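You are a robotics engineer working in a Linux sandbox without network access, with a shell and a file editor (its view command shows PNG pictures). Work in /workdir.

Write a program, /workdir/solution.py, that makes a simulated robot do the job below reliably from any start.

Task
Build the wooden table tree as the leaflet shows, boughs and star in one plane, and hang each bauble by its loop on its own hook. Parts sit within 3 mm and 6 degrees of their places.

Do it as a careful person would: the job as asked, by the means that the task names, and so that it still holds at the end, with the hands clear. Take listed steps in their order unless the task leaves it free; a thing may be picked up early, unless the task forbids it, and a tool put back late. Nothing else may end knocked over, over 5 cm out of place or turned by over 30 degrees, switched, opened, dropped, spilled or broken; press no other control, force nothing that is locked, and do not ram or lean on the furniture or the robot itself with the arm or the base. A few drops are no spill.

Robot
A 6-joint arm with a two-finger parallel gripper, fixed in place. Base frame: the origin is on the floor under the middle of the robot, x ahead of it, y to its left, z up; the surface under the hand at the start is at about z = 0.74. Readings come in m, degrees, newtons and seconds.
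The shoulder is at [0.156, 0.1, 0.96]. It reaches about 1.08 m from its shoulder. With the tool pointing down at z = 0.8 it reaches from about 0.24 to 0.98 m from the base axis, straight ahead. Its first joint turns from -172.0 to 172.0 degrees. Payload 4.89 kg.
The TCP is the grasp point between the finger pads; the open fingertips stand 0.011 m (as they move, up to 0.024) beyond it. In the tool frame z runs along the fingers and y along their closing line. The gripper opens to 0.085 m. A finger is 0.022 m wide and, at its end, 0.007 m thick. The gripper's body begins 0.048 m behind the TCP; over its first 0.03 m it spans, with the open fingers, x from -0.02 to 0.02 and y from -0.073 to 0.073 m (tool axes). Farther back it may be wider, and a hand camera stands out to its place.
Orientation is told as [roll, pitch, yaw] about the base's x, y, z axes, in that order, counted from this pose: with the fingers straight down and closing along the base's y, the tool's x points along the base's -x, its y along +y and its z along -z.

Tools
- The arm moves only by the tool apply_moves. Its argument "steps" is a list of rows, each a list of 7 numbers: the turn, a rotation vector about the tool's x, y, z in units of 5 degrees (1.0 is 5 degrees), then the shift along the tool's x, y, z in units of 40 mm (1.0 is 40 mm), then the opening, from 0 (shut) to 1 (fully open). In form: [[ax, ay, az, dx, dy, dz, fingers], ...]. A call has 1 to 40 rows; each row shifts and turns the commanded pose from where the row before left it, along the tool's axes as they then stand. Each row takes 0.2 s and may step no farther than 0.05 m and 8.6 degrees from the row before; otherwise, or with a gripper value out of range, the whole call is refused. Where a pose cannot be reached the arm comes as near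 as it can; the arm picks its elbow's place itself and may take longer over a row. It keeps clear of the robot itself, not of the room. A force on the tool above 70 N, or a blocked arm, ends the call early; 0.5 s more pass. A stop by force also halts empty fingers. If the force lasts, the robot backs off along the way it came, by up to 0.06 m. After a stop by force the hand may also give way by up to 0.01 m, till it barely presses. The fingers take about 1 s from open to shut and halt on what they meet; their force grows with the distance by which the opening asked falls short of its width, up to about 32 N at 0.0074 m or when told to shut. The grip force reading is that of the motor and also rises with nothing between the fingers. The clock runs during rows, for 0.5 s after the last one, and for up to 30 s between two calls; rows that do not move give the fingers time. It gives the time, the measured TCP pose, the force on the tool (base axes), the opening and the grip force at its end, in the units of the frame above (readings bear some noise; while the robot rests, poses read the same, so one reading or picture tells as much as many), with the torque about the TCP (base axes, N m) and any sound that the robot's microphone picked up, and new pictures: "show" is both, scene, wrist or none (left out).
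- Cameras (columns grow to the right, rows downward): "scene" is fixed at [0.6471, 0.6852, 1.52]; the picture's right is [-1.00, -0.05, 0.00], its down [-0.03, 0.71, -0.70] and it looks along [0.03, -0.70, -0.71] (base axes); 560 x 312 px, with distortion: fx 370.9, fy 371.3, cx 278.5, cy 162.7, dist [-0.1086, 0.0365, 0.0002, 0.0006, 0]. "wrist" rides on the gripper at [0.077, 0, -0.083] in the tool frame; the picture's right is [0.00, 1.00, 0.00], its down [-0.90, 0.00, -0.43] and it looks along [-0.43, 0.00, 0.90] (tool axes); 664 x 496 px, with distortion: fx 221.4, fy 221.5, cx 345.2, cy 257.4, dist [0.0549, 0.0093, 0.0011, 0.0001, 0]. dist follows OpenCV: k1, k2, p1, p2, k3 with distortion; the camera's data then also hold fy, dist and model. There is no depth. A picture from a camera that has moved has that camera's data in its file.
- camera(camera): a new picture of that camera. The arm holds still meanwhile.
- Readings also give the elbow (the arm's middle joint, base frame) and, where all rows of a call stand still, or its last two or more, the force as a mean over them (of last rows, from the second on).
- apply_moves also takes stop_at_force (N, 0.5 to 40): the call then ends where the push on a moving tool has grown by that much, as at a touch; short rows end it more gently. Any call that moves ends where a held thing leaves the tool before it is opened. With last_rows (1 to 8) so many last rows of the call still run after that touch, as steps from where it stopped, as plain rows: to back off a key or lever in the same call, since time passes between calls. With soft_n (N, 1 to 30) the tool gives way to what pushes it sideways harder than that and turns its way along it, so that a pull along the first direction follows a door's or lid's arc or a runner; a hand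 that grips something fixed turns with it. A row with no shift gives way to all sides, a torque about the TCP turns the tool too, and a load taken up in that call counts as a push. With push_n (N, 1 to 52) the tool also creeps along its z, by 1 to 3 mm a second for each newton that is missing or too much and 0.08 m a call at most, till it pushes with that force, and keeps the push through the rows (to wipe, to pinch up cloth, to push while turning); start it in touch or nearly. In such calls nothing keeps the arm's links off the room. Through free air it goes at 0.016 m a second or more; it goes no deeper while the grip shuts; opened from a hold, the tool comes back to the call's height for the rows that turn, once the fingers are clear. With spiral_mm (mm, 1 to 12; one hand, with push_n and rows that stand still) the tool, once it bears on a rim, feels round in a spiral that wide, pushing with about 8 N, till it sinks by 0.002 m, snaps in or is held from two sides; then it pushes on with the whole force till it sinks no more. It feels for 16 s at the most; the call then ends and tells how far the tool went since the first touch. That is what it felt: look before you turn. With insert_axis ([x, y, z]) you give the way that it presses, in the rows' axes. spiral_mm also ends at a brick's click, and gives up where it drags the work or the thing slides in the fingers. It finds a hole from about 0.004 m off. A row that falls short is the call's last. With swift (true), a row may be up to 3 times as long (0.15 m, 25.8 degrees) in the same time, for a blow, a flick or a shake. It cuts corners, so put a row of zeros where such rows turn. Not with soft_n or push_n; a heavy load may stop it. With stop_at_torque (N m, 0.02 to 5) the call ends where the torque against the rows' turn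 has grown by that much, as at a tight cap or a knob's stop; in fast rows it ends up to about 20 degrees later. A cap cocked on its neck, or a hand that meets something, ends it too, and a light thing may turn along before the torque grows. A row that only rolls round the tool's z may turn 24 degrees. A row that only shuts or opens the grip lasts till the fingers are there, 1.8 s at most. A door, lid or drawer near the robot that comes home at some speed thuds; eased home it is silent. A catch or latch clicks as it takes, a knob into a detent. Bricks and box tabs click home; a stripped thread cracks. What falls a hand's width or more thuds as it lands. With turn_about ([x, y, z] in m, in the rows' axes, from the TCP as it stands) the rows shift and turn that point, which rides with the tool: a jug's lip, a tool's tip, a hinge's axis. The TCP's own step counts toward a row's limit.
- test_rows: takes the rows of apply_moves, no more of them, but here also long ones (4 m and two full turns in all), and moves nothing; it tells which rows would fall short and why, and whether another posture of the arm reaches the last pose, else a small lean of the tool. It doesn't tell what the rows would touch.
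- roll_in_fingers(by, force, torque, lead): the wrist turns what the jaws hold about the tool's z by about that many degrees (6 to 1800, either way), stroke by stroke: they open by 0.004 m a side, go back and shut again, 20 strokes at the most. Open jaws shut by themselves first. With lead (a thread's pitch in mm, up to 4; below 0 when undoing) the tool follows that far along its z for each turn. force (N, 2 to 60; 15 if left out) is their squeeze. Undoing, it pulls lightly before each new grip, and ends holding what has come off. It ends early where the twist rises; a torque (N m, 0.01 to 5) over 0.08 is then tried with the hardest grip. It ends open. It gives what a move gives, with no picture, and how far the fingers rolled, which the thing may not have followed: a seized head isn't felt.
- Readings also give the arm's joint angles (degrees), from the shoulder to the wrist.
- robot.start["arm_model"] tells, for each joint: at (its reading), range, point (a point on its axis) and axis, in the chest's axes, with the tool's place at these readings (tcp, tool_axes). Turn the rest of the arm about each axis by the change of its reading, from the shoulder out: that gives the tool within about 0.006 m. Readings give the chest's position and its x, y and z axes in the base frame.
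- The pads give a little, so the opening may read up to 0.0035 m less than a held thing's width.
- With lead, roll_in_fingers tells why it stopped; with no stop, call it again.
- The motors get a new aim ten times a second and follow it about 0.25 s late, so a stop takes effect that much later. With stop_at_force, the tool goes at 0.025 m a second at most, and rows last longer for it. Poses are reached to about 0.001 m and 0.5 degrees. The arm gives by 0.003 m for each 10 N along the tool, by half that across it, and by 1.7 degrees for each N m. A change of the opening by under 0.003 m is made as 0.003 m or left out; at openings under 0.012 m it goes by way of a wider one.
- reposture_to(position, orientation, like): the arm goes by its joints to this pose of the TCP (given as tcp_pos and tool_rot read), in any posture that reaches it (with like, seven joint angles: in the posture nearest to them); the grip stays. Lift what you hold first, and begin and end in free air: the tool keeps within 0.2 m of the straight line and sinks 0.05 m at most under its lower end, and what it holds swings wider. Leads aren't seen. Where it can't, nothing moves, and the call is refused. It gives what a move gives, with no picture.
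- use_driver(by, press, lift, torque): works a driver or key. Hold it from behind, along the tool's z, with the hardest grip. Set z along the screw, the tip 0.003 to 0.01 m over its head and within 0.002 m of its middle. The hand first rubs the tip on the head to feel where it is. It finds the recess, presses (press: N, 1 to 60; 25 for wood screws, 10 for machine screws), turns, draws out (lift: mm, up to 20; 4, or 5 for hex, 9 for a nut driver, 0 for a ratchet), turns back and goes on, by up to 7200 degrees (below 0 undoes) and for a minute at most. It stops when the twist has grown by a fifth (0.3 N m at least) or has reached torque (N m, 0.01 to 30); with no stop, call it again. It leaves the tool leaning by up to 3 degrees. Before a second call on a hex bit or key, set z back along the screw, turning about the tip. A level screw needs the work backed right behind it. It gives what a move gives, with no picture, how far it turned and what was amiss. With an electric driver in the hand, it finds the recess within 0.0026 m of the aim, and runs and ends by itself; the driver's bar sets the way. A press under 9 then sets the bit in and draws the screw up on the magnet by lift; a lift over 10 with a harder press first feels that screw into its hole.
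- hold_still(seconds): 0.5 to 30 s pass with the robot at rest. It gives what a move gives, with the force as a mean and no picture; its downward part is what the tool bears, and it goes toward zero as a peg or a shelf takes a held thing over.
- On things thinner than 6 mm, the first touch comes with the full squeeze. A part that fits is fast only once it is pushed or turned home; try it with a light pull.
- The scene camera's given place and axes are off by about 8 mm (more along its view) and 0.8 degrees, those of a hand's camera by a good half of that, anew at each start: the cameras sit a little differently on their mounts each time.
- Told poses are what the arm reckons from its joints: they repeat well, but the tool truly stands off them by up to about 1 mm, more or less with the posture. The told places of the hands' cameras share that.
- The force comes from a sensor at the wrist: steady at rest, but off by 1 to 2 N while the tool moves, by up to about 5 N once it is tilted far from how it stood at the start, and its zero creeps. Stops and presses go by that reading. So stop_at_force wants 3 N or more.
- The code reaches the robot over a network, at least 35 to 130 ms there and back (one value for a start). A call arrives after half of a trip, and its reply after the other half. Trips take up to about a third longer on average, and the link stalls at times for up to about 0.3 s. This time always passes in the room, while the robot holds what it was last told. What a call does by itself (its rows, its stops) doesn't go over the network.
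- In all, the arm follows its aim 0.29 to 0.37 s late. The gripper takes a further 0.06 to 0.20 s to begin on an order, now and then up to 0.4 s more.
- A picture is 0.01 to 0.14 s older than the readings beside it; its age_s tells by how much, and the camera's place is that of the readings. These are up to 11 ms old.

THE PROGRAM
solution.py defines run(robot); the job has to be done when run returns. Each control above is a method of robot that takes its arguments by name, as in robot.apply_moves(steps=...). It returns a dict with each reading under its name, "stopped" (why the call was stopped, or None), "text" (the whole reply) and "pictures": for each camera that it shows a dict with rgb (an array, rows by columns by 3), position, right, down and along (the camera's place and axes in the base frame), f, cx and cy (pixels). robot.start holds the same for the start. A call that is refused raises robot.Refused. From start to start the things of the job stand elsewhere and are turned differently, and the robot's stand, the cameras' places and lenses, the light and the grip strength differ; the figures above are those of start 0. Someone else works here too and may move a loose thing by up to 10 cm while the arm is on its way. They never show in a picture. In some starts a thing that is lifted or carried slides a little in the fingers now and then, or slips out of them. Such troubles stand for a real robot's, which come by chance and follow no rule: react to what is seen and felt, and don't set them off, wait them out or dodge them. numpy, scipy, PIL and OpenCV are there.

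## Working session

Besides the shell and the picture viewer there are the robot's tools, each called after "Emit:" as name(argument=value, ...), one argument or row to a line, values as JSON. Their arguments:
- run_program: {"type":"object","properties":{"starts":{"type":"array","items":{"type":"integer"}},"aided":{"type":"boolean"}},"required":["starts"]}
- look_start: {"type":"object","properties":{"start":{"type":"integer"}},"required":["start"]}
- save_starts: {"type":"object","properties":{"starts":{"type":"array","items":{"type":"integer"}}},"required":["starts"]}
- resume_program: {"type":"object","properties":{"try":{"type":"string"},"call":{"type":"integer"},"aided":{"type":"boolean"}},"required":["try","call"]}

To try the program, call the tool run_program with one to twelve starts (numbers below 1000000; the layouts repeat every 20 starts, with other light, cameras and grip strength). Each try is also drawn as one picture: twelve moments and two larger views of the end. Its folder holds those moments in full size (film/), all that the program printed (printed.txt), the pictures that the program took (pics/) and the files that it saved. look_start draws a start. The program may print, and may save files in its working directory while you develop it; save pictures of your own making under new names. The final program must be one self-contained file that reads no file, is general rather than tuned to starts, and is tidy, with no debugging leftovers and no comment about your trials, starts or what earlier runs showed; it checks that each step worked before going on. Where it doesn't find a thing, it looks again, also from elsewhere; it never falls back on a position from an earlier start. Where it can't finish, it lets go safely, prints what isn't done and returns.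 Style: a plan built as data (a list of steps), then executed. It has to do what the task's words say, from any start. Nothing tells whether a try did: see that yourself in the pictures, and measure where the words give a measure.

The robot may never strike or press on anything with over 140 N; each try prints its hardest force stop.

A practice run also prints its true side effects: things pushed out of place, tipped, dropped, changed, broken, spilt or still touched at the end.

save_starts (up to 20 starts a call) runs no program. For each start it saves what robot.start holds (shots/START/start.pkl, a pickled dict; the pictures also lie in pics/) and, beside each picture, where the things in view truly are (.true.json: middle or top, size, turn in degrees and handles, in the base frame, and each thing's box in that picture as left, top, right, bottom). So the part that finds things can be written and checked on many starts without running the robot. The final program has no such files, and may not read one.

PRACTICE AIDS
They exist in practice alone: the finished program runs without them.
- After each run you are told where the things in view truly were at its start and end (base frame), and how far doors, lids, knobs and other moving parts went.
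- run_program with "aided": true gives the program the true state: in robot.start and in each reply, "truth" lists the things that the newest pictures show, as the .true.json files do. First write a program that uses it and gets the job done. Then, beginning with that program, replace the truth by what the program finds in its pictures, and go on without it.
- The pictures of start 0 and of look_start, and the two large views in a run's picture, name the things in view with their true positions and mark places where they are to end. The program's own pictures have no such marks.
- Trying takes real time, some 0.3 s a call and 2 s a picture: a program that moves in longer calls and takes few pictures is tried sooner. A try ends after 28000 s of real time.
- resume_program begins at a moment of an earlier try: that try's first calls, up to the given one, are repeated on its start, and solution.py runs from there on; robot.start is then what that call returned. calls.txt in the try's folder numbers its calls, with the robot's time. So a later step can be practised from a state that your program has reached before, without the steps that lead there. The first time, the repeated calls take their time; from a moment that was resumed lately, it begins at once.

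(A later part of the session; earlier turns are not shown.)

```bash
cd /workdir; cat src/a_geometry.py src/b_shapes.py src/g_plan.py
```

```text
"""Builds the wooden table tree and hangs its baubles.

Every part is measured with the hand camera just before it is taken, again in the fingers, and once
more after it has been let go. Lengths are in metres and angles in degrees; a pose is a 4 x 4 matrix.
"""
import collections
import contextlib
import copy
import dataclasses
import functools
import heapq
import itertools
import math

import cv2
import numpy as np
from scipy.ndimage import maximum_filter
from scipy.optimize import least_squares
from scipy.spatial import ConvexHull, cKDTree
from scipy.spatial.transform import Rotation

MM = 0.001
TABLE = 0.74
X, Y, Z = np.eye(3)


class Trouble(Exception):
    """A step did not work out."""


# ---------------------------------------------------------------- poses

def pose(place=(0, 0, 0), turn=(0, 0, 0)):
    """The pose at a place, turned by a rotation vector."""
    T = np.eye(4)
    T[:3, :3] = cv2.Rodrigues(np.radians(np.array(turn, float)))[0]
    T[:3, 3] = place
    return T


def upright(place, yaw):
    return pose(place, (0, 0, yaw))


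def tool_pose(place, yaw, lean=0.0):
    """The hand pointing down and leaning ahead along yaw; its camera is behind, looking that way."""
    return upright(place, yaw) @ pose(turn=(0, 180 - lean, 0))


def inverse(T):
    return np.linalg.inv(T)


def carry(T, points):
    return np.asarray(points, float) @ T[:3, :3].T + T[:3, 3]


def shifted(T, by):
    T = T.copy()
    T[:3, 3] += by
    return T


def turn_of(T):
    return Rotation.from_matrix(T[:3, :3]).as_rotvec(degrees=True)


def azimuth(way):
    return math.degrees(math.atan2(way[1], way[0]))


def yaw_of(T):
    return azimuth(T[:3, 0])


def tilt_of(T):
    return math.degrees(math.acos(np.clip(T[2, 2], -1, 1)))


def heading(yaw):
    return np.array([math.cos(math.radians(yaw)), math.sin(math.radians(yaw)), 0.0])


def wrap(angle, period=360.0):
    return (angle + period / 2) % period - period / 2


def norm(v):
    return np.linalg.norm(v, axis=-1)


def unit(v):
    return v / np.maximum(norm(v), 1e-12)[..., None]


def apart(A, B):
    """Distance and angle between two poses."""
    return norm(A[:3, 3] - B[:3, 3]), norm(turn_of(inverse(A) @ B))


def is_near(A, B, distance, angle):
    return np.all(np.less(apart(A, B), (distance, angle)))


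# ---------------------------------------------------------------- the parts' shapes
# A part's origin is the middle of its underside (a bauble's: of its ball), z is up, x is lengthwise.

class Shape:
    """Marks along the edges and wires one can see, convex solids that hide them, and boxes to keep clear of.

    It is put together in mm.
    """

    def __init__(self, ball=0.0):
        self.ball, self.solids, self.bulk = ball, [], []
        self.points, self.tangents = np.zeros((0, 3)), np.zeros((0, 3))
        self.radii, self.lines = np.zeros(0), np.zeros(0, int)

    def solid(self, corners):
        self.solids.append(np.unique(ConvexHull(np.array(corners) * MM).equations.round(7), axis=0))
        return self

    def block(self, xs, ys, zs, turn=(0, 0, 0)):
        spans = np.array([xs, ys, zs]) * MM
        self.bulk.append((pose(turn=turn) @ pose(spans.mean(1)), np.ptp(spans, axis=1) / 2))
        return self

    def marks(self, points, tangents, radius=0.0):
        self.lines = np.r_[self.lines, np.full(len(points), len(self.points))]
        self.points = np.r_[self.points, points * MM]
        self.tangents = np.r_[self.tangents, unit(tangents)]
        self.radii = np.r_[self.radii, np.full(len(points), radius * MM)]
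        return self

    def line(self, *corners, radius=0.0, spacing=2.0):
        for a, b in zip(np.array(corners[:-1], float), np.array(corners[1:], float)):
            count = max(2, round(norm(b - a) / spacing))
            shares = (np.arange(count)[:, None] + 1) / (count + 1)
            self.marks(a + shares * (b - a), np.tile(b - a, (count, 1)), radius)
        return self

    def square(self, width, z, depth=None, spacing=2.0):
        x, y = width / 2, (depth or width) / 2
        return self.line((x, y, z), (-x, y, z), (-x, -y, z), (x, -y, z), (x, y, z), spacing=spacing)

    def box(self, width, depth, low, high, spacing=2.0):
        feet = list(itertools.product((-width / 2, width / 2), (-depth / 2, depth / 2)))
        for x, y in feet:
            self.line((x, y, low), (x, y, high), spacing=spacing)
        self.square(width, high, depth, spacing).block((-width / 2, width / 2), (-depth / 2, depth / 2), (low, high))
        return self.solid([(x, y, z) for x, y in feet for z in (low, high)])

    def slab(self, outline, pieces, thickness, creases):
        """An outline in x and z, cut from a plank; pieces list the corners of its convex parts."""
        sides = (-thickness / 2, thickness / 2)
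        for y in sides:
            self.line(*[(x, y, z) for x, z in outline + outline[:1]])
        for i in creases:
            self.line(*[(outline[i][0], y, outline[i][1]) for y in sides])
        for piece in pieces:
            self.solid([(outline[i][0], y, outline[i][1]) for i in piece for y in sides])
        return self

    def seen_from(self, eye):
        """The shape with marks round the outline of its ball, if it has one."""
        if not self.ball:
            return self
        towards, share = unit(eye), min(self.ball / norm(eye), 0.9)
        ring = circle(1, 40) @ np.linalg.svd(towards[None])[2][1:]
        outline = self.ball / MM * (share * towards + math.sqrt(1 - share ** 2) * ring)
        return copy.copy(self).marks(outline, np.cross(towards, ring))

    def says(self, index):
        """How much each of these marks has to say; those on one long line mostly repeat each other."""
        return np.bincount(self.lines[index])[self.lines[index]] ** -0.5

    def hides(self, points, eye):
        """Which of these points are out of sight from the eye, all in the shape's own frame."""
        hidden = np.zeros(len(points), bool)
        for planes in self.solids:
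            out = points @ planes[:, :3].T + planes[:, 3] + 0.05 * MM
            rate = (eye - points) @ planes[:, :3].T
            cut = -out / np.where(np.abs(rate) < 1e-12, 1e-12, rate)
            enter = np.where(rate < 0, cut, 0).max(1)
            leave = np.where(rate >= 0, cut, 1).min(1)
            hidden |= np.maximum(enter, 0) < np.minimum(leave, 1)
        return hidden


def joined(parts):
    """One shape with the marks and solids of these (shape, pose) pairs."""
    whole = Shape()
    for shape, T in parts:
        whole.lines = np.r_[whole.lines, shape.lines + len(whole.points)]
        whole.points = np.r_[whole.points, carry(T, shape.points)]
        whole.tangents = np.r_[whole.tangents, shape.tangents @ T[:3, :3].T]
        whole.radii = np.r_[whole.radii, shape.radii]
        whole.solids += [planes @ inverse(T) for planes in shape.solids]
    return whole


def resting(shape, T, level):
    """The pose moved up or down till the shape rests at a level."""
    lowest = min(carry(T, shape.points)[:, 2].min(), T[2, 3] - shape.ball if shape.ball else math.inf)
    return shifted(T, (level - lowest) * Z)


BEVEL = 0.3  # mm by which broken edges make a wooden part look narrower
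FOOT_RADIUS, FOOT_HEIGHT, FOOT_FLOOR = 85 * MM, 36 * MM, 6 * MM
TRUNK_STEPS = ((20, 0, 82), (16, 82, 146), (12, 146, 210), (8, 210, 266))  # width, from, to in mm
TRUNK_HEIGHT, HOLDER_HEIGHT, HOLDER_FLOOR = 266 * MM, 30 * MM, 5 * MM
BOUGH_HEIGHT, BOUGH_WIDTH = 34 * MM, 24 * MM
STAR_SPAN, STAR_ARMS = 56.6 * MM, 52.4 * MM  # across the tips of its arms, and how high they are
HOOK = ((0, 7.0), (12.5, 4.0), (23.5, 10.0))  # root, dip and tip in mm: out from the bough's end, and up
BOARD_HEIGHT, BALL_RADIUS, BALL_SUNK = 26 * MM, 14 * MM, 4 * MM
LOOP_HEIGHT, LOOP_RADIUS = 24.8 * MM, 7.5 * MM
PACKING = [(colour, x * MM, y * MM) for colour, y in (("red", -85), ("silver", -29), ("blue", 27)) for x in (-30, 30)]
PACKING += [("gold", 0.0, 92 * MM)]  # what stands where on the board


def circle(radius, count, first=0.0, last=360.0):
    angles = np.radians(np.linspace(first, last, count, endpoint=False))
    return radius * np.c_[np.cos(angles), np.sin(angles)]


def foot_shape(with_rim):
    shape = Shape().square(20.5, 36.3, spacing=1.5).solid([(x, y, z) for x, y in circle(82, 24) for z in (0, 35.4)])
    for turn in (0, 45, 90, 135):
        shape.block((-85, 85), (-35, 35), (0, 36), (0, 0, turn))
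    if with_rim:
        rim = circle(83.4, 90)
        shape.marks(np.c_[rim, np.full(90, 35.5)], np.c_[-rim[:, 1], rim[:, 0], np.zeros(90)])
    return shape


def trunk_shape():
    shape = Shape()
    for width, low, high in TRUNK_STEPS:
        shape.box(width - BEVEL, width - BEVEL, low, high, spacing=2.5)
    return shape.square(20 - BEVEL, 0)


def bough_shape(half, hole):
    right = [(half, 0), (half, 11), (0.6 * half, 15.3), (16, 34)]
    outline = right + [(-x, z) for x, z in right[::-1]]
    shape = Shape().slab(outline, [(0, 1, 2, 5, 6, 7), (2, 3, 4, 5)], 24 - BEVEL, (0, 1, 3, 4, 6, 7))
    for side in (-1, 1):
        shape.line(*[(side * (half + out), 0, up) for out, up in HOOK], radius=1.2)
    for reach, top in ((half, 15), (0.6 * half, 24), (0.3 * half + 8, 34)):
        shape.block((-reach, reach), (-12, 12), (0, top))
    return shape.block((-half - 25, half + 25), (-1.5, 1.5), (3, 11)).square(hole, 34, spacing=1.5)


def star_shape():
    left = [(-7.5, 53.6), (-28.3, 52.4), (-12.4, 39.3), (-17.4, 19.5), (-8, 25.3), (-8, 0)]
    outline = [(0, 72.7)] + left + [(-x, z) for x, z in left[::-1]]
    pieces = [(12, 0, 1), (1, 2, 3), (10, 11, 12), (3, 4, 5), (8, 9, 10), (5, 6, 7, 8), (1, 3, 5, 8, 10, 12)]
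    shape = Shape().slab(outline, pieces, 14, (0, 2, 4, 6, 7, 9, 11))
    return shape.block((-8, 8), (-7, 7), (0, 73)).block((-29, 29), (-7, 7), (19, 54))


def bauble_shape(with_outline):
    """The loop stands in the plane of y and z."""
    loop = circle(LOOP_RADIUS / MM, 30, -55, 245)
    ball = [(x * math.cos(t), y * math.cos(t), 13.8 * math.sin(t))
            for x, y in circle(13.8, 10) for t in np.radians([-80, -50, -17, 17, 50, 80])]
    flat = np.zeros(len(loop))
    shape = Shape(BALL_RADIUS * with_outline).solid(ball)
    shape.block((-13, 13), (-13, 13), (-13, 13)).block((-2, 2), (-8, 8), (13, 33))
    return shape.marks(np.c_[flat, loop] + (0, 0, LOOP_HEIGHT / MM), np.c_[flat, -loop[:, 1], loop[:, 0]], radius=0.7)


def finger_reach(gap):
    """How far the fingertips stand beyond the TCP at an opening."""
    return (math.sqrt(57.0 ** 2 - (gap / MM / 2 - 5) ** 2) - 32) * MM


@functools.cache
def hand_shape(gap):
    """The gripper with its camera in the tool frame, a little stouter than it is."""
    shape, pad, tip = Shape(), gap / MM / 2, finger_reach(gap) / MM
    for side in (-1, 1):
        shape.solid([(x, side * y, z) for x in (-12, 12) for y, z in
                     ((pad - 0.5, tip + 1), (pad + 9, tip + 1), (pad + 14, tip - 38), (pad - 0.5, tip - 38))])
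        shape.solid([(x, side * y, z) for x in (-20, 20) for y, z in
                     ((pad - 0.5, tip - 38), (pad + 34, tip - 44), (75, -80), (5, -80))])
        for half, thick, span in ((11, 9, (tip - 19, tip)), (11, 15, (tip - 40, tip - 19)), (20, 34, (-80, tip - 40))):
            shape.block((-half, half), (side * pad, side * (pad + thick)), span)
    shape.solid(list(itertools.product((-21, 21), (-40, 40), (-80, -56))))
    shape.solid(list(itertools.product((-38, 38), (-45, 45), (-150, -72))))
    shape.block((-21, 21), (-60, 60), (-95, -48)).block((-42, 42), (-45, 45), (-310, -73))
    return shape.block((-62, 0), (-21, 21), (-129, -73)).block((0, 103), (-22, 22), (-120, -73))


FOOT, FOOT_HOLE = foot_shape(True), foot_shape(False)
BAUBLE, LOOP, BALL = bauble_shape(True), bauble_shape(False), Shape(BALL_RADIUS)
TRUNK, STAR = trunk_shape(), star_shape()
HOLDER = Shape().box(80, 80, 0, 30, spacing=4)
BOARD = Shape().box(116, 250, 0, 26, spacing=6)
TABLETOP = Shape().block((-2000, 2000), (-2000, 2000), (-100, 0))
LEAFLET_LEAN = 30  # it leans back along its y from its front edge, with the wall behind it
LEAFLET = (Shape().block((-225, 225), (-8, 40), (0, 316), (-LEAFLET_LEAN, 0, 0))
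           .block((-225, 225), (0, 200), (0, 20)).block((-1000, 1000), (215, 400), (0, 1500))
           .solid([(x, y, z) for x in (-225, 225) for y, z in ((-5, 0), (155, 280), (200, 0))]))


# ---------------------------------------------------------------- the plan

BOUGH_HALVES = {"long bough": 112, "medium bough": 80, "short bough": 48}
BAUBLE_BOUGHS = {"red": "long bough", "silver": "medium bough", "blue": "short bough"}
HANGING = HOOK[1][1] * MM + 1.9 * MM - LOOP_RADIUS - LOOP_HEIGHT  # a hung ball's height over its bough's underside

KINDS = {
    "foot": Kind(FOOT, "dark", (FOOT_HEIGHT,), (0.018, 0.018), (0, 45), 90, merit=1.5),
    "trunk": Kind(TRUNK, "brown", (0.035, 0.055, 0.085, 0.115, 0.145), (0.014, 0.014), (0, 30, 60), 90, 0.016, 1.05,
                  slack=(4, 4, 0, 0.7, 0.7, 5), middle=0.13, fallen_patch=(0.26, 0.014), rests=((92 * Y, 0),)),
    "star": Kind(STAR, "gold", (0.04, 0.05), (0.04, 0.014), (0, -25, 25), 180, 0.014, 1.25,
                 slack=(5, 5, 0.4, 0.5, 0.5, 6), middle=0.04, fallen_patch=(0.034, 0.034), rests=((90 * X, 0), (0 * X, 0))),
    **{name: Kind(bough_shape(half, hole), "green", (0.017,), (2 * half * MM, BOUGH_WIDTH), width=BOUGH_WIDTH,
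                  middle=0.017, fallen_patch=(2 * half * MM, BOUGH_WIDTH), rests=((0 * X, 0), (90 * X, 0), (180 * X, 0)))
       for (name, half), hole in zip(BOUGH_HALVES.items(), (16.8, 12.8, 8.8))},
    **{f"{colour} bauble {number}": Kind(BAUBLE, colour, (0.0,), (0.022, 0.022), (0, 60, 120), 180, 0.028, 1.0,
                                         slack=(4, 4, 0.7, 4, 4, 15), fallen_patch=(0.022, 0.022),
                                         rests=tuple((tilt * Y, spin) for tilt in range(12, 111, 14) for spin in (0, 45, 90, 135)))
       for colour in BAUBLE_BOUGHS for number in (1, 2)},
}


@dataclasses.dataclass(frozen=True)
class Step:
    """Bring a part to a place in the frame of what takes it: "seat" it, "hang" it or "lay" it back."""
    action: str
    part: str
    onto: str
    place: tuple
    top: float = 0.0  # the height in that frame above which it is free
    mouth: float = 0.0  # the height from which on it is a close fit
    yaw: float = 0.0


PLAN = [
    Step("seat", "trunk", "foot", (0, 0, FOOT_FLOOR), FOOT_HEIGHT, FOOT_HEIGHT),
    Step("seat", "long bough", "trunk", (0, 0, 82 * MM), TRUNK_HEIGHT, 146 * MM),
    Step("seat", "medium bough", "trunk", (0, 0, 146 * MM), TRUNK_HEIGHT, 210 * MM),
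    Step("seat", "short bough", "trunk", (0, 0, 210 * MM), TRUNK_HEIGHT, TRUNK_HEIGHT),
    Step("seat", "star", "trunk", (0, 0, 210 * MM + BOUGH_HEIGHT), TRUNK_HEIGHT, TRUNK_HEIGHT),
] + [
    Step("hang", f"{colour} bauble {number}", bough, (side * (BOUGH_HALVES[bough] + HOOK[1][0]) * MM, 0, HANGING))
    for colour, bough in BAUBLE_BOUGHS.items() for number, side in ((1, 1), (2, -1))
]


# ---------------------------------------------------------------- how to hold a part and bring it to its place

PADS = 12 * MM * Z  # the middle of the finger pads in the tool frame
PAD_HALF = 11 * MM
CAMERA = np.array([77, 0, -83]) * MM
FALLEN = 20  # a part that tilts by more than this does not stand
BATCH = 64  # how many poses are checked at a time


@dataclasses.dataclass(frozen=True)
class Grip:
    """A way to hold a part: the tool's pose in the part's frame, and the width between the fingers."""
    cost: float
    tool: np.ndarray
    width: float


def pinching(point, yaw, lean, depth, width):
    """The tool pose that has a point well between the pads, and the fingertips no more than a depth below it."""
    inset = depth / (abs(math.sin(math.radians(lean))) + math.cos(math.radians(lean)))
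    return tool_pose(point, yaw, lean) @ pose((np.sign(lean) * (inset - PAD_HALF), 0, inset - finger_reach(width)))


def standing_grips(kind):
    """(cost, tool pose in the part's frame) with the fingers closing along the part's y."""
    if kind.shape is TRUNK:
        return [((lean - 48) / 15, tool_pose((0, 0, 0.115), 0, lean)) for lean in (48, 56, 64)]
    if kind.shape is STAR:
        return [(abs(lean - 25) / 20, tool_pose((0, 0, 0.056), 0, lean)) for lean in (0, 12, 25, 37, 48)]
    ways = []
    for lean, back, roll in itertools.product(range(10, 56, 5), np.arange(0, 0.3 * kind.patch[0], 0.008), (0, -10, 10, -18, 18)):
        tips = pose((-back, 0, (2.5 + 0.5 * abs(roll)) * MM + PAD_HALF * math.sin(math.radians(lean))), roll * X)
        tool = tips @ tool_pose((0, 0, 0), 0, lean) @ pose(-finger_reach(kind.width) * Z)
        crowding = max(0.05 - norm(kind.shape.points - carry(tool, CAMERA)).min(), 0) / 0.02
        ways.append((abs(lean - 28) / 25 + (back / 0.04) ** 2 + abs(roll) / 5 + crowding, tool))
    return ways


def fallen_grips(kind, T):
    """(cost, tool pose, width) for a wooden part that has fallen over.

    Trunk and star are taken so that the hand can stand them up. A bough is taken high, to be tipped back.
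    """
    if kind.shape is TRUNK or kind.shape is STAR:
        height, depth, width = (0.115, 6 * MM, kind.width) if kind.shape is TRUNK else (STAR_ARMS, 5 * MM, STAR_SPAN)
        return [(abs(lean + 38) / 15, pinching(carry(T, height * Z), azimuth(T[:3, 2]), lean, depth, width), width)
                for lean in range(-46, -13, 8)]
    width, height = (BOUGH_HEIGHT, BOUGH_WIDTH) if tilt_of(T) < 135 else (BOUGH_WIDTH, BOUGH_HEIGHT)
    top = carry(T, kind.middle * Z) + height / 2 * Z
    ways = []
    for yaw, lean, roll in itertools.product((yaw_of(T), yaw_of(T) + 180), range(-45, 46, 15), (0, -10, 10, -18, 18)):
        tool = pinching((0, 0, 0), yaw, lean, (8 + 0.2 * abs(roll)) * MM, width)
        ways.append((abs(lean) / 15 + abs(roll) / 5, pose(top, roll * heading(yaw)) @ tool, width))
    return ways


def bauble_grips(kind, T):
    """(cost, tool pose, width); best is a hand that leans ahead under the loop, and looks through it."""
    ways, standing = [], tilt_of(T) < 60
    ideals = [T @ tool_pose((0, 0, 0), yaw, 28) for yaw in (0, 180)]
    for yaw, lean in itertools.product(range(0, 360, 10), range(10, 56, 5) if standing else range(-50, 51, 10)):
        tool = pinching(T[:3, 3], yaw_of(T) + yaw, lean, BALL_RADIUS - BALL_SUNK - 1.5 * MM, kind.width)
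        askew = max(abs(T[:3, 2] @ tool[:3, 1]) - 0.45, 0)  # a finger may then brush the loop
        ways.append((min(apart(tool, ideal)[1] for ideal in ideals) / 15 + 50 * askew, tool, kind.width))
    return ways


def grips(kind, T):
    """The ways to take a part that is at a pose."""
    if kind.shape is BAUBLE:
        ways = bauble_grips(kind, T)
    elif tilt_of(T) > FALLEN:
        ways = fallen_grips(kind, T)
    else:
        ways = [(cost, T @ pose(turn=yaw * Z) @ tool, kind.width)
                for cost, tool in standing_grips(kind) for yaw in range(0, 360, kind.period)]
    return [Grip(cost + awkwardness(tool), inverse(T) @ tool, width) for cost, tool, width in ways]


def awkwardness(tools):
    """A small cost that favours a hand which faces away from the robot."""
    return 0.05 * (1 + np.sum(unit(tools[..., :2, 0]) * unit(tools[..., :2, 3] - SHOULDER[:2]), -1))


def squared(kind, held):
    """A part's pose in the tool frame once the fingers have pressed it straight between them."""
    if kind.shape is not BAUBLE:
        across = held[:3, np.abs(held[1, :3]).argmax()]
        held = pose(PADS, np.degrees(np.cross(across, np.sign(across[1]) * Y))) @ pose(-PADS) @ held
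    return shifted(held, -carry(held, kind.middle * Z)[1] * Y)


@functools.cache
def attitudes(step):
    """The ways a part may come to its place, cheapest first: their costs, and its poses in the frame of what takes it."""
    kind, home = KINDS[step.part], upright(step.place, step.yaw)
    if step.action == "hang":
        ways = [((yaw / 8) ** 2 + (pitch / 14) ** 2 + (roll / 18) ** 2,
                 home @ pose(LOOP_HEIGHT * Z, (side + yaw) * Z) @ pose(turn=roll * X) @ pose(turn=pitch * Y) @ pose(-LOOP_HEIGHT * Z))
                for side in (0, 180) for yaw in (0, -5, 5, -12, 12, -22, 22, -34, 34)
                for pitch in range(-20, 21, 10) for roll in range(-32, 33, 8)]
    elif step.action == "lay" and kind.shape is BAUBLE:
        ways = [(abs(wrap(yaw, 180)) / 45 + tilt / 8 + lift / 3, home @ pose(lift * MM * Z, tilt * heading(axis)) @ pose(turn=yaw * Z))
                for yaw in range(0, 360, 15) for lift in (2, 6) for tilt in (0, 12, 24, 36, 55, 75, 100)
                for axis in range(0, 360, 45 if tilt else 360)]
    elif step.action == "lay" and step.part in BOUGH_HALVES:
        ways = [(math.hypot(x, y) / 0.02 + (roll / 25) ** 2,
                 resting(kind.shape, upright((x, y, 0), yaw) @ pose(turn=roll * X), step.place[2] + 4 * MM))
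                for yaw in range(0, 360, 10) for x, y in itertools.product((-0.016, 0, 0.016), repeat=2)
                for roll in (0, -22, 22, -32, 32, -135, 135)]
    else:
        ways = [(0.0, home @ pose(turn=yaw * Z)) for yaw in range(0, 360, kind.period)]
    return tuple(np.array(column) for column in zip(*sorted(ways, key=lambda way: way[0])))


def lead_in(step, attitude):
    """The part's poses from in front of its place into it, in the frame of what takes it."""
    if step.action != "hang":
        return [shifted(attitude, (step.top + 0.03 - step.place[2]) * Z), attitude]
    out = np.sign(step.place[0]) * X
    run, rise = (np.array(HOOK[2]) - HOOK[1]) * MM
    at_tip = shifted(attitude, run * out + (rise + LOOP_RADIUS - 1.9 * MM) * Z)
    threaded = shifted(attitude, -2 * MM * out + (LOOP_RADIUS - 1.4 * MM) * Z)
    return [shifted(at_tip, 0.02 * out + 2 * MM * Z), at_tip, threaded, shifted(attitude, -2 * MM * out + 1.5 * MM * Z)]


def backed_off(tool):
    return tool @ pose((0, 0, -0.06))


def hover(grasp, kind):
    """Where the open hand waits before it closes in on a part."""
    return backed_off(grasp) if kind.shape is TRUNK or grasp[2, 0] > 0.05 else shifted(grasp, 0.05 * Z)


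def opening_for(kind, width):
    return width + (0.014 if kind.shape is BAUBLE else 0.02)


def release_for(step, width):
    return width + 0.005 if step.action == "lay" else opening_for(KINDS[step.part], width)


def best_way(step, things, holds):
    """The cheapest (cost, grip, attitude) that is clear from the pick-up to the retreat, or None.

    things maps names to (shape, pose); if the part is not among them, it is in the hand already.
    """
    kind, frame, in_hand = KINDS[step.part], things[step.onto][1], step.part not in things
    room = Room([thing for name, thing in things.items() if name != step.part], 0.4 if in_hand else 1.0)
    beside = Room([thing for name, thing in things.items() if name not in (step.part, step.onto)])
    costs, arrivals = attitudes(step)
    tools = np.array([hold.tool if in_hand else inverse(squared(kind, inverse(hold.tool))) for hold in holds])
    ends = frame @ arrivals @ tools[:, None]

    @functools.cache
    def can_take(j):
        grasp = things[step.part][1] @ holds[j].tool
        return (room.gaps(path(hover(grasp, kind), grasp), opening_for(kind, holds[j].width)).min() > MM / 2
                and room.gaps(path(grasp, shifted(grasp, 0.05 * Z)), holds[j].width).min() > MM / 2)

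    @functools.cache
    def can_end(j, batch):
        return room.gaps(ends[j, batch * BATCH:][:BATCH], holds[j].width) > MM

    def can_bring(j, k, pivot=0):
        tool, width = tools[j] @ pose(PADS, pivot * Y) @ pose(-PADS), holds[j].width
        way = path(*[frame @ T @ tool for T in lead_in(step, arrivals[k])])
        return (room.gaps(path(way[-1], backed_off(way[-1])), release_for(step, width)).min() > MM
                and room.gaps(way, width).min() > MM
                and beside.gaps(pose(3 * MM * Z) @ way, width, (kind.shape, inverse(tool))).min() > MM)

    totals = np.array([hold.cost for hold in holds])[:, None] + costs + awkwardness(ends)
    best = None
    for j, k in zip(*np.unravel_index(np.argsort(totals, None), totals.shape)):
        if best and totals[j, k] > best[0]:
            break
        if (in_hand or can_take(j)) and can_end(j, k // BATCH)[k % BATCH] and can_bring(j, k):
            # it counts against a grip if it would not do after the part has swung a little in the fingers
            tight = step.action == "seat" and not in_hand and not (can_bring(j, k, -9) and can_bring(j, k, 9))
            if not best or totals[j, k] + tight < best[0]:
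                best = totals[j, k] + tight, holds[j], arrivals[k]
    return best
```

```bash
cd /workdir; cat src/i_job.py
```

```text
# ---------------------------------------------------------------- the job

LOOSE = (5, 5, 2, 6, 6, 10)  # the slack of a part that has fallen or is new in its place
SLIDES = (np.arange(-4, 4.1, 4 / 3), 0, np.arange(-20, 4.1), 0, np.arange(-18, 18.1, 1.2), 0)
PECKS = [0.9 * MM * math.sqrt(i) * heading(137.5 * i) for i in range(12)]
WIGGLE = ((1, 0, 3), (0, 1, -3), (-1, 0, 3), (0, -1, -3), (0, 0, 0))  # mm along x and y, degrees about z
PUSH = 5.0  # newtons
ROUNDS = 8  # how often a step may be taken up


class Job(Bench):
    """Carries out the plan's steps."""

    def __init__(self, robot):
        super().__init__(robot)
        self.width = 0.0  # of the load, between the fingers
        self.last_seen = {}  # the places of the parts that are lost
        self.ways_back = {}  # for each part, the step that lays it back where it stood

    def prepare(self):
        self.survey()
        for step in PLAN:
            onto = self.carriers[step.part]
            T = inverse(self.where(onto)) @ self.where(step.part)
            if step.part in BOUGH_HALVES:
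                onto, T = "holder", pose(HOLDER_HEIGHT * Z)
            self.ways_back[step.part] = Step("lay", step.part, onto, tuple(T[:3, 3]), T[2, 3] + 0.03, yaw=yaw_of(T))

    def choose_plane(self):
        """Of the two planes that the square trunk allows, takes the one in which the rest is easier."""
        def cost(turn):
            things, total = dict(self.things), 0.0
            things["trunk"] = (TRUNK, self.where("trunk") @ pose(turn=turn * Z))
            for step in PLAN[1:]:
                way = best_way(step, things, grips(KINDS[step.part], things[step.part][1]))
                total += 100 if way is None else way[0] ** 2
                things[step.part] = (KINDS[step.part].shape, things[step.onto][1] @ pose(step.place))
            return total
        self.put("trunk", self.where("trunk") @ pose(turn=min((0, 90), key=cost) * Z))

    # ------------------------------------------------------------ how things stand

    def pose_of(self, part):
        return self.where(part) if part in self.things else self.arm.pose @ self.load[1]

    def way(self, step):
        if self.load:
            return best_way(step, self.things, [Grip(0.0, inverse(self.load[1]), self.width)])
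        return best_way(step, self.things, grips(KINDS[step.part], self.where(step.part)))

    def home(self, step):
        """The part's pose in its place; of those that look alike, the one that it is nearest to."""
        homes = [self.where(step.onto) @ upright(step.place, step.yaw + yaw) for yaw in range(0, 360, KINDS[step.part].period)]
        return min(homes, key=lambda T: apart(T, self.pose_of(step.part))[1])

    def is_threaded(self, step):
        x, y, z = carry(inverse(self.where(step.onto)), self.pose_of(step.part)[:3, 3])
        return step.action == "seat" and math.hypot(x, y) < 6 * MM and z < step.top and tilt_of(self.pose_of(step.part)) < FALLEN

    def is_done(self, step):
        """A seated part can only be centred or else well off, so it is the height that tells."""
        if not {step.part, step.onto} <= set(self.things):
            return False
        T, home = self.where(step.part), self.home(step)
        if step.action == "hang":
            return is_near(T, home, 8 * MM, 180)
        return is_near(T, home, 7 * MM, 6) and abs(T[2, 3] - home[2, 3]) < 3.5 * MM

    def is_holding(self):
        self.arm.move(rest=3)
        return self.arm.gap > self.width - 3 * MM

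    def lose(self, part):
        self.last_seen[part] = self.pose_of(part)[:3, 3]
        self.things.pop(part, None)

    def seek(self, step):
        """Looks for a lost part, first in its place or holder if it was lost there; tells whether it was found."""
        kind, lost_at, back = KINDS[step.part], self.last_seen[step.part], self.ways_back[step.part]
        for move in [step] + [back] * (kind.shape in (TRUNK, STAR)):
            home = self.where(move.onto) @ upright(move.place, move.yaw)
            if norm(home[:2, 3] - lost_at[:2]) < 0.05:
                self.note(step.part, home, move.onto)
                views = self.views_round(carry(home, kind.middle * Z), 0.1 + kind.middle)
                del self.things[step.part]
                views = self.screened(views)
                turned, asides = [home @ pose(turn=yaw * Z) for yaw in range(-75, 91, 15)], np.arange(-18, 19, 3)
                heights = np.arange(0, max(move.top - move.place[2], 0) / MM + 5, 2)
                starts = [T for spans in ((0, 0, heights), (asides, asides, 0))
                          for T in scan(kind.shape, turned, views, (*spans, 0, 0, (-5, 0, 5)))]
                found = best_fit(kind.shape, starts, views, (3, 3, 2, 4, 4, 5))
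                if is_seen(kind.shape, found):
                    self.note(step.part, found.pose, move.onto)
                    return True
        searched = []
        for place in [lost_at] + [carry(self.where(move.onto), move.place) for move in (PLAN[0], *self.ways_back.values())]:
            if all(norm(place[:2] - other[:2]) > 0.15 for other in searched):
                searched.append(place)
                if self.find_fallen(step.part, place):
                    return True
        return False

    def check_load(self, name, *views):
        """Measures how the part sits in the fingers, where it may have slid."""
        shape, held = self.load
        if self.arm.gap < self.width - 3 * MM:
            raise Trouble(f"the {name} has slipped")
        views = [view.behind(*self.others()).from_tool() for view in views]
        slack = {BAUBLE: (1, 1.5, 2, 6, 1.5, 8), TRUNK: (2, 2, 0.7, 2, 0.7, 2)}.get(shape, (0.5, 2, 0.4, 2, 0.5, 2))
        about = pose(held[:3, 3]) if shape is BAUBLE else pose(PADS, azimuth(self.arm.pose[2, [2, 0]]) * Y)  # with z up

        def merit(found):
            """Things mostly slide along z; a bough readily swings, too."""
            slide = inverse(about) @ found.pose @ inverse(held) @ about
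            swing = {STAR: 22, TRUNK: 22, BAUBLE: 50}.get(shape, 100)
            return found.support - (slide[0, 3] / 0.01) ** 2 - (norm(turn_of(slide)) / swing) ** 2

        found = fit(shape, held, views, slack)
        if found.support < 0.9:
            if shape is BAUBLE:
                starts = [held] + scan(BALL, [held], views, (0, 0, np.arange(-18, 8.1), 0, 0, 0), about, 4)
                ball = best_fit(BALL, starts, views, (0.7, 1, 2, 0, 0, 0), (3, 2, 2), about).pose
                starts = [ball @ pose(turn=roll * X) for roll in (0, -7, 7, -14, 14)]
                slid = best_fit(shape, starts, views, slack, (4, 3, 2, 2), merit=merit)
            else:
                starts = scan(shape, [held], views, SLIDES, about, 16)
                slid = best_fit(shape, starts, views, (1.5, 2, 3, 2, 3, 2), (4, 3, 2, 2), about, merit=merit)
            found = slid if merit(slid) > merit(found) + 0.05 else found
        if found.support < SEEN - 0.18:
            raise Trouble(f"the {name} does not sit in the fingers as it should")
        self.load = (shape, found.pose)

    # ------------------------------------------------------------ picking up and letting go

    def take(self, step):
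        name, kind, arm = step.part, KINDS[step.part], self.arm
        slack = LOOSE if name in self.last_seen else kind.slack
        turns = (0, 20, -20, 40, -40) if kind.shape is TRUNK else (0,)
        for _ in range(5):
            way, before = self.way(step), self.where(name)
            if way is None:
                raise Trouble(f"the {name} cannot be reached")
            grasp, width = before @ way[1].tool, way[1].width
            arm.opening = opening_for(kind, width)
            views = self.glances(hover(grasp, kind), 0.045, 0.0)
            if not self.measure(name, views, slack, turns):
                if name in self.last_seen or not self.follow(name) or self.where(name) is before:
                    self.lose(name)
                    raise Trouble(f"the {name} is not where it was")
            elif is_near(before, self.where(name), 0.01, 12):
                change, pads = self.where(name) @ inverse(before), carry(grasp, PADS)
                if self.close_on(name, upright(carry(change, pads), turn_of(change)[2]) @ pose(-pads) @ grasp, width, views, slack):
                    if not self.is_threaded(step):
                        arm.go(shifted(arm.pose, 0.05 * Z), stride=0.01)
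                    return
        raise Trouble(f"the {name} would not be picked up")

    def close_on(self, name, grasp, width, views, slack):
        """Goes in on a part and grips it if it is still there; tells whether the fingers hold it."""
        kind, arm = KINDS[name], self.arm
        if (arm.feel(hover(grasp, kind), grasp, stride=0.005, rest=2, show="wrist")
                and fit(kind.shape, self.where(name), self.screened([arm.view], name), slack, (2, 2)).support > SEEN - 0.2):
            self.measure(name, views + [arm.view], slack)
            held = squared(kind, inverse(arm.pose) @ self.where(name))
            arm.fingers(0.0)
            if abs(arm.gap - width + 1.5 * MM) < 3 * MM:
                self.load, self.width = (kind.shape, held), width
                del self.things[name]
                return True
            arm.fingers(opening_for(kind, width))
        arm.move(hover(grasp, kind), stride=0.01)
        return False

    def let_go(self, step):
        """Opens the fingers, backs off and looks where the part has stayed."""
        arm = self.arm
        self.note(step.part, self.pose_of(step.part), step.onto)
        self.load = None
        arm.fingers(release_for(step, self.width))
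        views, slack = [arm.look(backed_off(arm.pose), stride=0.012)], (3, 3, 2, 8, 8, 15)
        if step.action == "hang":
            self.put(step.part, self.home(step))
        elif step.action == "seat":
            T = self.where(step.part)
            sides = [wrap(yaw_of(T) - bearing(T[:3, 3]) + turn, 180) for turn in (90, 45, 135)]
            views, slack = self.views_round(carry(T, KINDS[step.part].middle * Z), 0.14, (*sides, *SIDES), 2), (3, 3, 2, 1, 1, 3)
            self.measure(step.onto, views, (3, 3, 0, 0.5, 0.5, 0))
        if step.action == "lay" or not self.measure(step.part, views, slack):
            self.lose(step.part)
        elif step.action == "seat" and self.is_done(step):
            self.put(step.part, shifted(self.where(step.part), (self.home(step) - self.where(step.part))[2, 3] * Z))

    # ------------------------------------------------------------ bringing a part to its place

    def line_up(self, step):
        """Brings the load near the way into its place and measures both; gives the load's poses along that way."""
        looked_from = None
        for _ in range(5):
            way = self.way(step)
            if way is None:
                raise Trouble(f"the {step.part} cannot be brought to its place")
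            stages = [self.where(step.onto) @ stage for stage in lead_in(step, way[2])]
            front = stages[0] @ inverse(self.load[1])
            if looked_from is not None and is_near(front, looked_from, 0.025, 30):
                return stages
            views = self.glances(front, 0.0) if step.action == "lay" else self.peeks(front, step.onto, (*step.place[:2], step.top))
            self.check_load(step.part, *views)
            looked_from = front
            if step.action != "lay" and not self.measure_onto(step.onto, views):
                if not self.follow(step.onto):
                    raise Trouble(f"the {step.onto} is not where it was")
                looked_from = front if step.action == "hang" else None
        raise Trouble(f"the {step.onto} would not stay in its place")

    def measure_onto(self, name, views):
        if name == "trunk":
            return self.measure(name, views, (3, 3, 0.6, 1, 1, 1), height=0.03)
        if name != "foot":
            return self.measure(name, views, (3, 3, 0.7, 1.5, 2, 2))
        if not self.measure(name, views, (4, 4, 0, 0, 0, 3), (0, 15, -15)):
            return False
        self.put(name, fit(FOOT_HOLE, self.where(name), self.screened(views, name), (1, 1, 0, 0, 0, 3), (3, 2, 2)).pose)
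        return True

    def off(self, T):
        """Where the load is, seen from a pose."""
        return (inverse(T) @ self.arm.pose @ self.load[1])[:3, 3]

    def aim(self, T):
        """Brings the load to a pose; the arm moves in small jumps, so it may take a second go."""
        for _ in range(2):
            self.arm.go(T @ inverse(self.load[1]), stride=0.01, rest=1)
            if np.abs(self.off(T)[:2]).max() < 0.5 * MM:
                break

    def slide(self, T, height, stride, force=TOUCH):
        """Moves the load along a pose's z till it touches or has this height there; gives the height reached."""
        self.arm.feel(shifted(self.arm.pose, (height - self.off(T)[2]) * T[:3, 2]), stride=stride, force=force)
        return self.off(T)[2]

    def wiggle(self, home):
        """Presses lightly and works the load about, which frees it where it has jammed."""
        now, grip = home @ pose(self.off(home)), inverse(self.load[1])
        self.arm.go(*[now @ pose((x * MM, y * MM, -2 * MM), turn * Z) @ grip for x, y, turn in WIGGLE])

    def enter(self, step, home):
        """Feels for the mouth of the close fit and works the load into it; failing that, takes it off again."""
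        mouth = step.mouth - step.place[2]
        for i, peck in enumerate(PECKS):
            if self.off(home)[2] < mouth - 5 * MM:
                break
            if i % 4 == 0:
                self.slide(home, mouth + 8 * MM, 0.005)
                self.check_load(step.part, self.arm.look(self.arm.pose))
                if self.off(home)[2] > mouth + 14 * MM:
                    break
            self.aim(home @ pose(peck + (mouth + 3 * MM) * Z))
            if self.slide(home, mouth - 8 * MM, 0.0012, PUSH) > mouth - 5 * MM:
                self.wiggle(home)
                self.slide(home, mouth - 8 * MM, 0.0012, PUSH)
        if self.off(home)[2] > mouth - 5 * MM:
            self.aim(home @ pose((self.off(home)[2] + 3 * MM) * Z))
            self.slide(home, step.top + 0.03 - step.place[2], 0.005)
            raise Trouble(f"the {step.part} does not go in")

    def seat(self, step):
        if not self.is_threaded(step):
            self.arm.go(self.line_up(step)[0] @ inverse(self.load[1]), stride=0.02)
        home = self.home(step)
        self.enter(step, home)
        for force in (PUSH, PUSH, 1.5 * PUSH, 2 * PUSH, 3 * PUSH):
            if self.off(home)[2] < 6 * MM or self.slide(home, 4 * MM, 0.004, force) < 6 * MM:
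                self.slide(home, -4 * MM, 0.0012, force + PUSH / 2)
            self.check_load(step.part, self.arm.look(self.arm.pose))
            if self.off(home)[2] < 3 * MM:
                break
            self.wiggle(home)

    def hang(self, step):
        arm, stages = self.arm, self.line_up(step)
        tool = [stage @ inverse(self.load[1]) for stage in stages]

        def check_loop(stage):
            self.check_load(step.part, arm.view)
            if norm(carry(self.pose_of(step.part), LOOP_HEIGHT * Z) - carry(stage, LOOP_HEIGHT * Z)) > 4 * MM:
                raise Trouble(f"the {step.part}'s loop is off the line of its hook")

        arm.look(*(self.way_to(tool[0]) or tool[:1]), stride=0.02)
        check_loop(stages[0])
        tool = [stage @ inverse(self.load[1]) for stage in stages]
        try:
            if not arm.feel(*tool[:3], stride=0.004, rest=2, show="wrist"):
                raise Trouble(f"the {step.part} has met something on the way to its hook")
            check_loop(stages[2])
        except Trouble:
            if self.is_holding():
                arm.move(*[T for T in tool[1::-1] if apart(T, tool[2])[0] > apart(arm.pose, tool[2])[0]], stride=0.004)
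            raise
        arm.feel(stages[3] @ inverse(self.load[1]), stride=0.002)

    def lay(self, step):
        above, down = (stage @ inverse(self.load[1]) for stage in self.line_up(step))
        self.arm.go(above, stride=0.02)
        if self.arm.feel(shifted(down, 3 * MM * Z), stride=0.003):
            self.arm.feel(shifted(down, -8 * MM * Z), stride=0.001)

    # ------------------------------------------------------------ seeing a step through

    def perform(self, step):
        if not self.load:
            self.take(step)
        getattr(self, step.action)(step)
        self.let_go(step)

    def carry_out(self, step):
        """Works at a step till it is done; tells whether it is.

        A part that lies or is held so that it cannot go to its place is first laid back where it came from.
        """
        for _ in range(ROUNDS):
            try:
                if not (self.load or step.part in self.things or self.seek(step)):
                    print(f"The {step.part} is nowhere to be seen.")
                    return False
                if self.is_done(step):
                    return True
                self.perform(step if self.is_threaded(step) or self.way(step) else self.ways_back[step.part])
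            except Trouble as trouble:
                print(f"Setback: {trouble}.")
                if self.load and not self.is_holding():
                    self.set_down(step.part)
        if self.load and not self.is_threaded(step):
            with contextlib.suppress(Trouble):
                self.perform(self.ways_back[step.part])
        if self.load:
            self.set_down(step.part)
        return self.is_done(step)

    def set_down(self, part):
        """Lowers whatever is still between the fingers onto what is under it, and lets go."""
        arm = self.arm
        if arm.gap > 3 * MM:
            arm.move(shifted(arm.pose, (TABLE - arm.pose[2, 3]) * Z), stride=0.004, stop_at_force=TOUCH)
        self.lose(part)
        self.load = None
        arm.fingers(opening_for(KINDS[part], self.width))
        if self.is_clear(backed_off(arm.pose)):
            arm.move(backed_off(arm.pose), stride=0.012)

    def fallen_since(self, steps):
        """Looks the tree over, and gives up for lost the baubles of these steps that do not show on their hooks."""
        views = self.views_round(carry(self.where("trunk"), TRUNK_HEIGHT / 2 * Z), 0.2)
        gone = [step for step in steps if not self.measure(step.part, views, (3, 3, 2, 5, 5, 15))]
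        if gone:
            self.follow("foot")
        for step in gone:
            self.lose(step.part)
        return gone

    def work_through(self, plan, done):
        """Carries out the plan and adds its steps to a set as they are done; all builds on the seated parts."""
        for step in plan:
            if self.carry_out(step):
                done.add(step)
            elif step.action == "seat":
                return
            if step.part == "trunk":
                self.choose_plane()
        gone = self.fallen_since([step for step in plan if step.action == "hang" and step in done])
        done.difference_update(gone)
        done.update(filter(self.carry_out, gone))


def run(robot):
    job, done = Job(robot), set()
    try:
        job.prepare()
        job.work_through(PLAN, done)
    except Trouble as trouble:
        print(f"Stopped: {trouble}.")
    left = [step.part for step in PLAN if step not in done]
    print("Not done: " + ", ".join(left) if left else "The tree is built and its baubles hang.")
```

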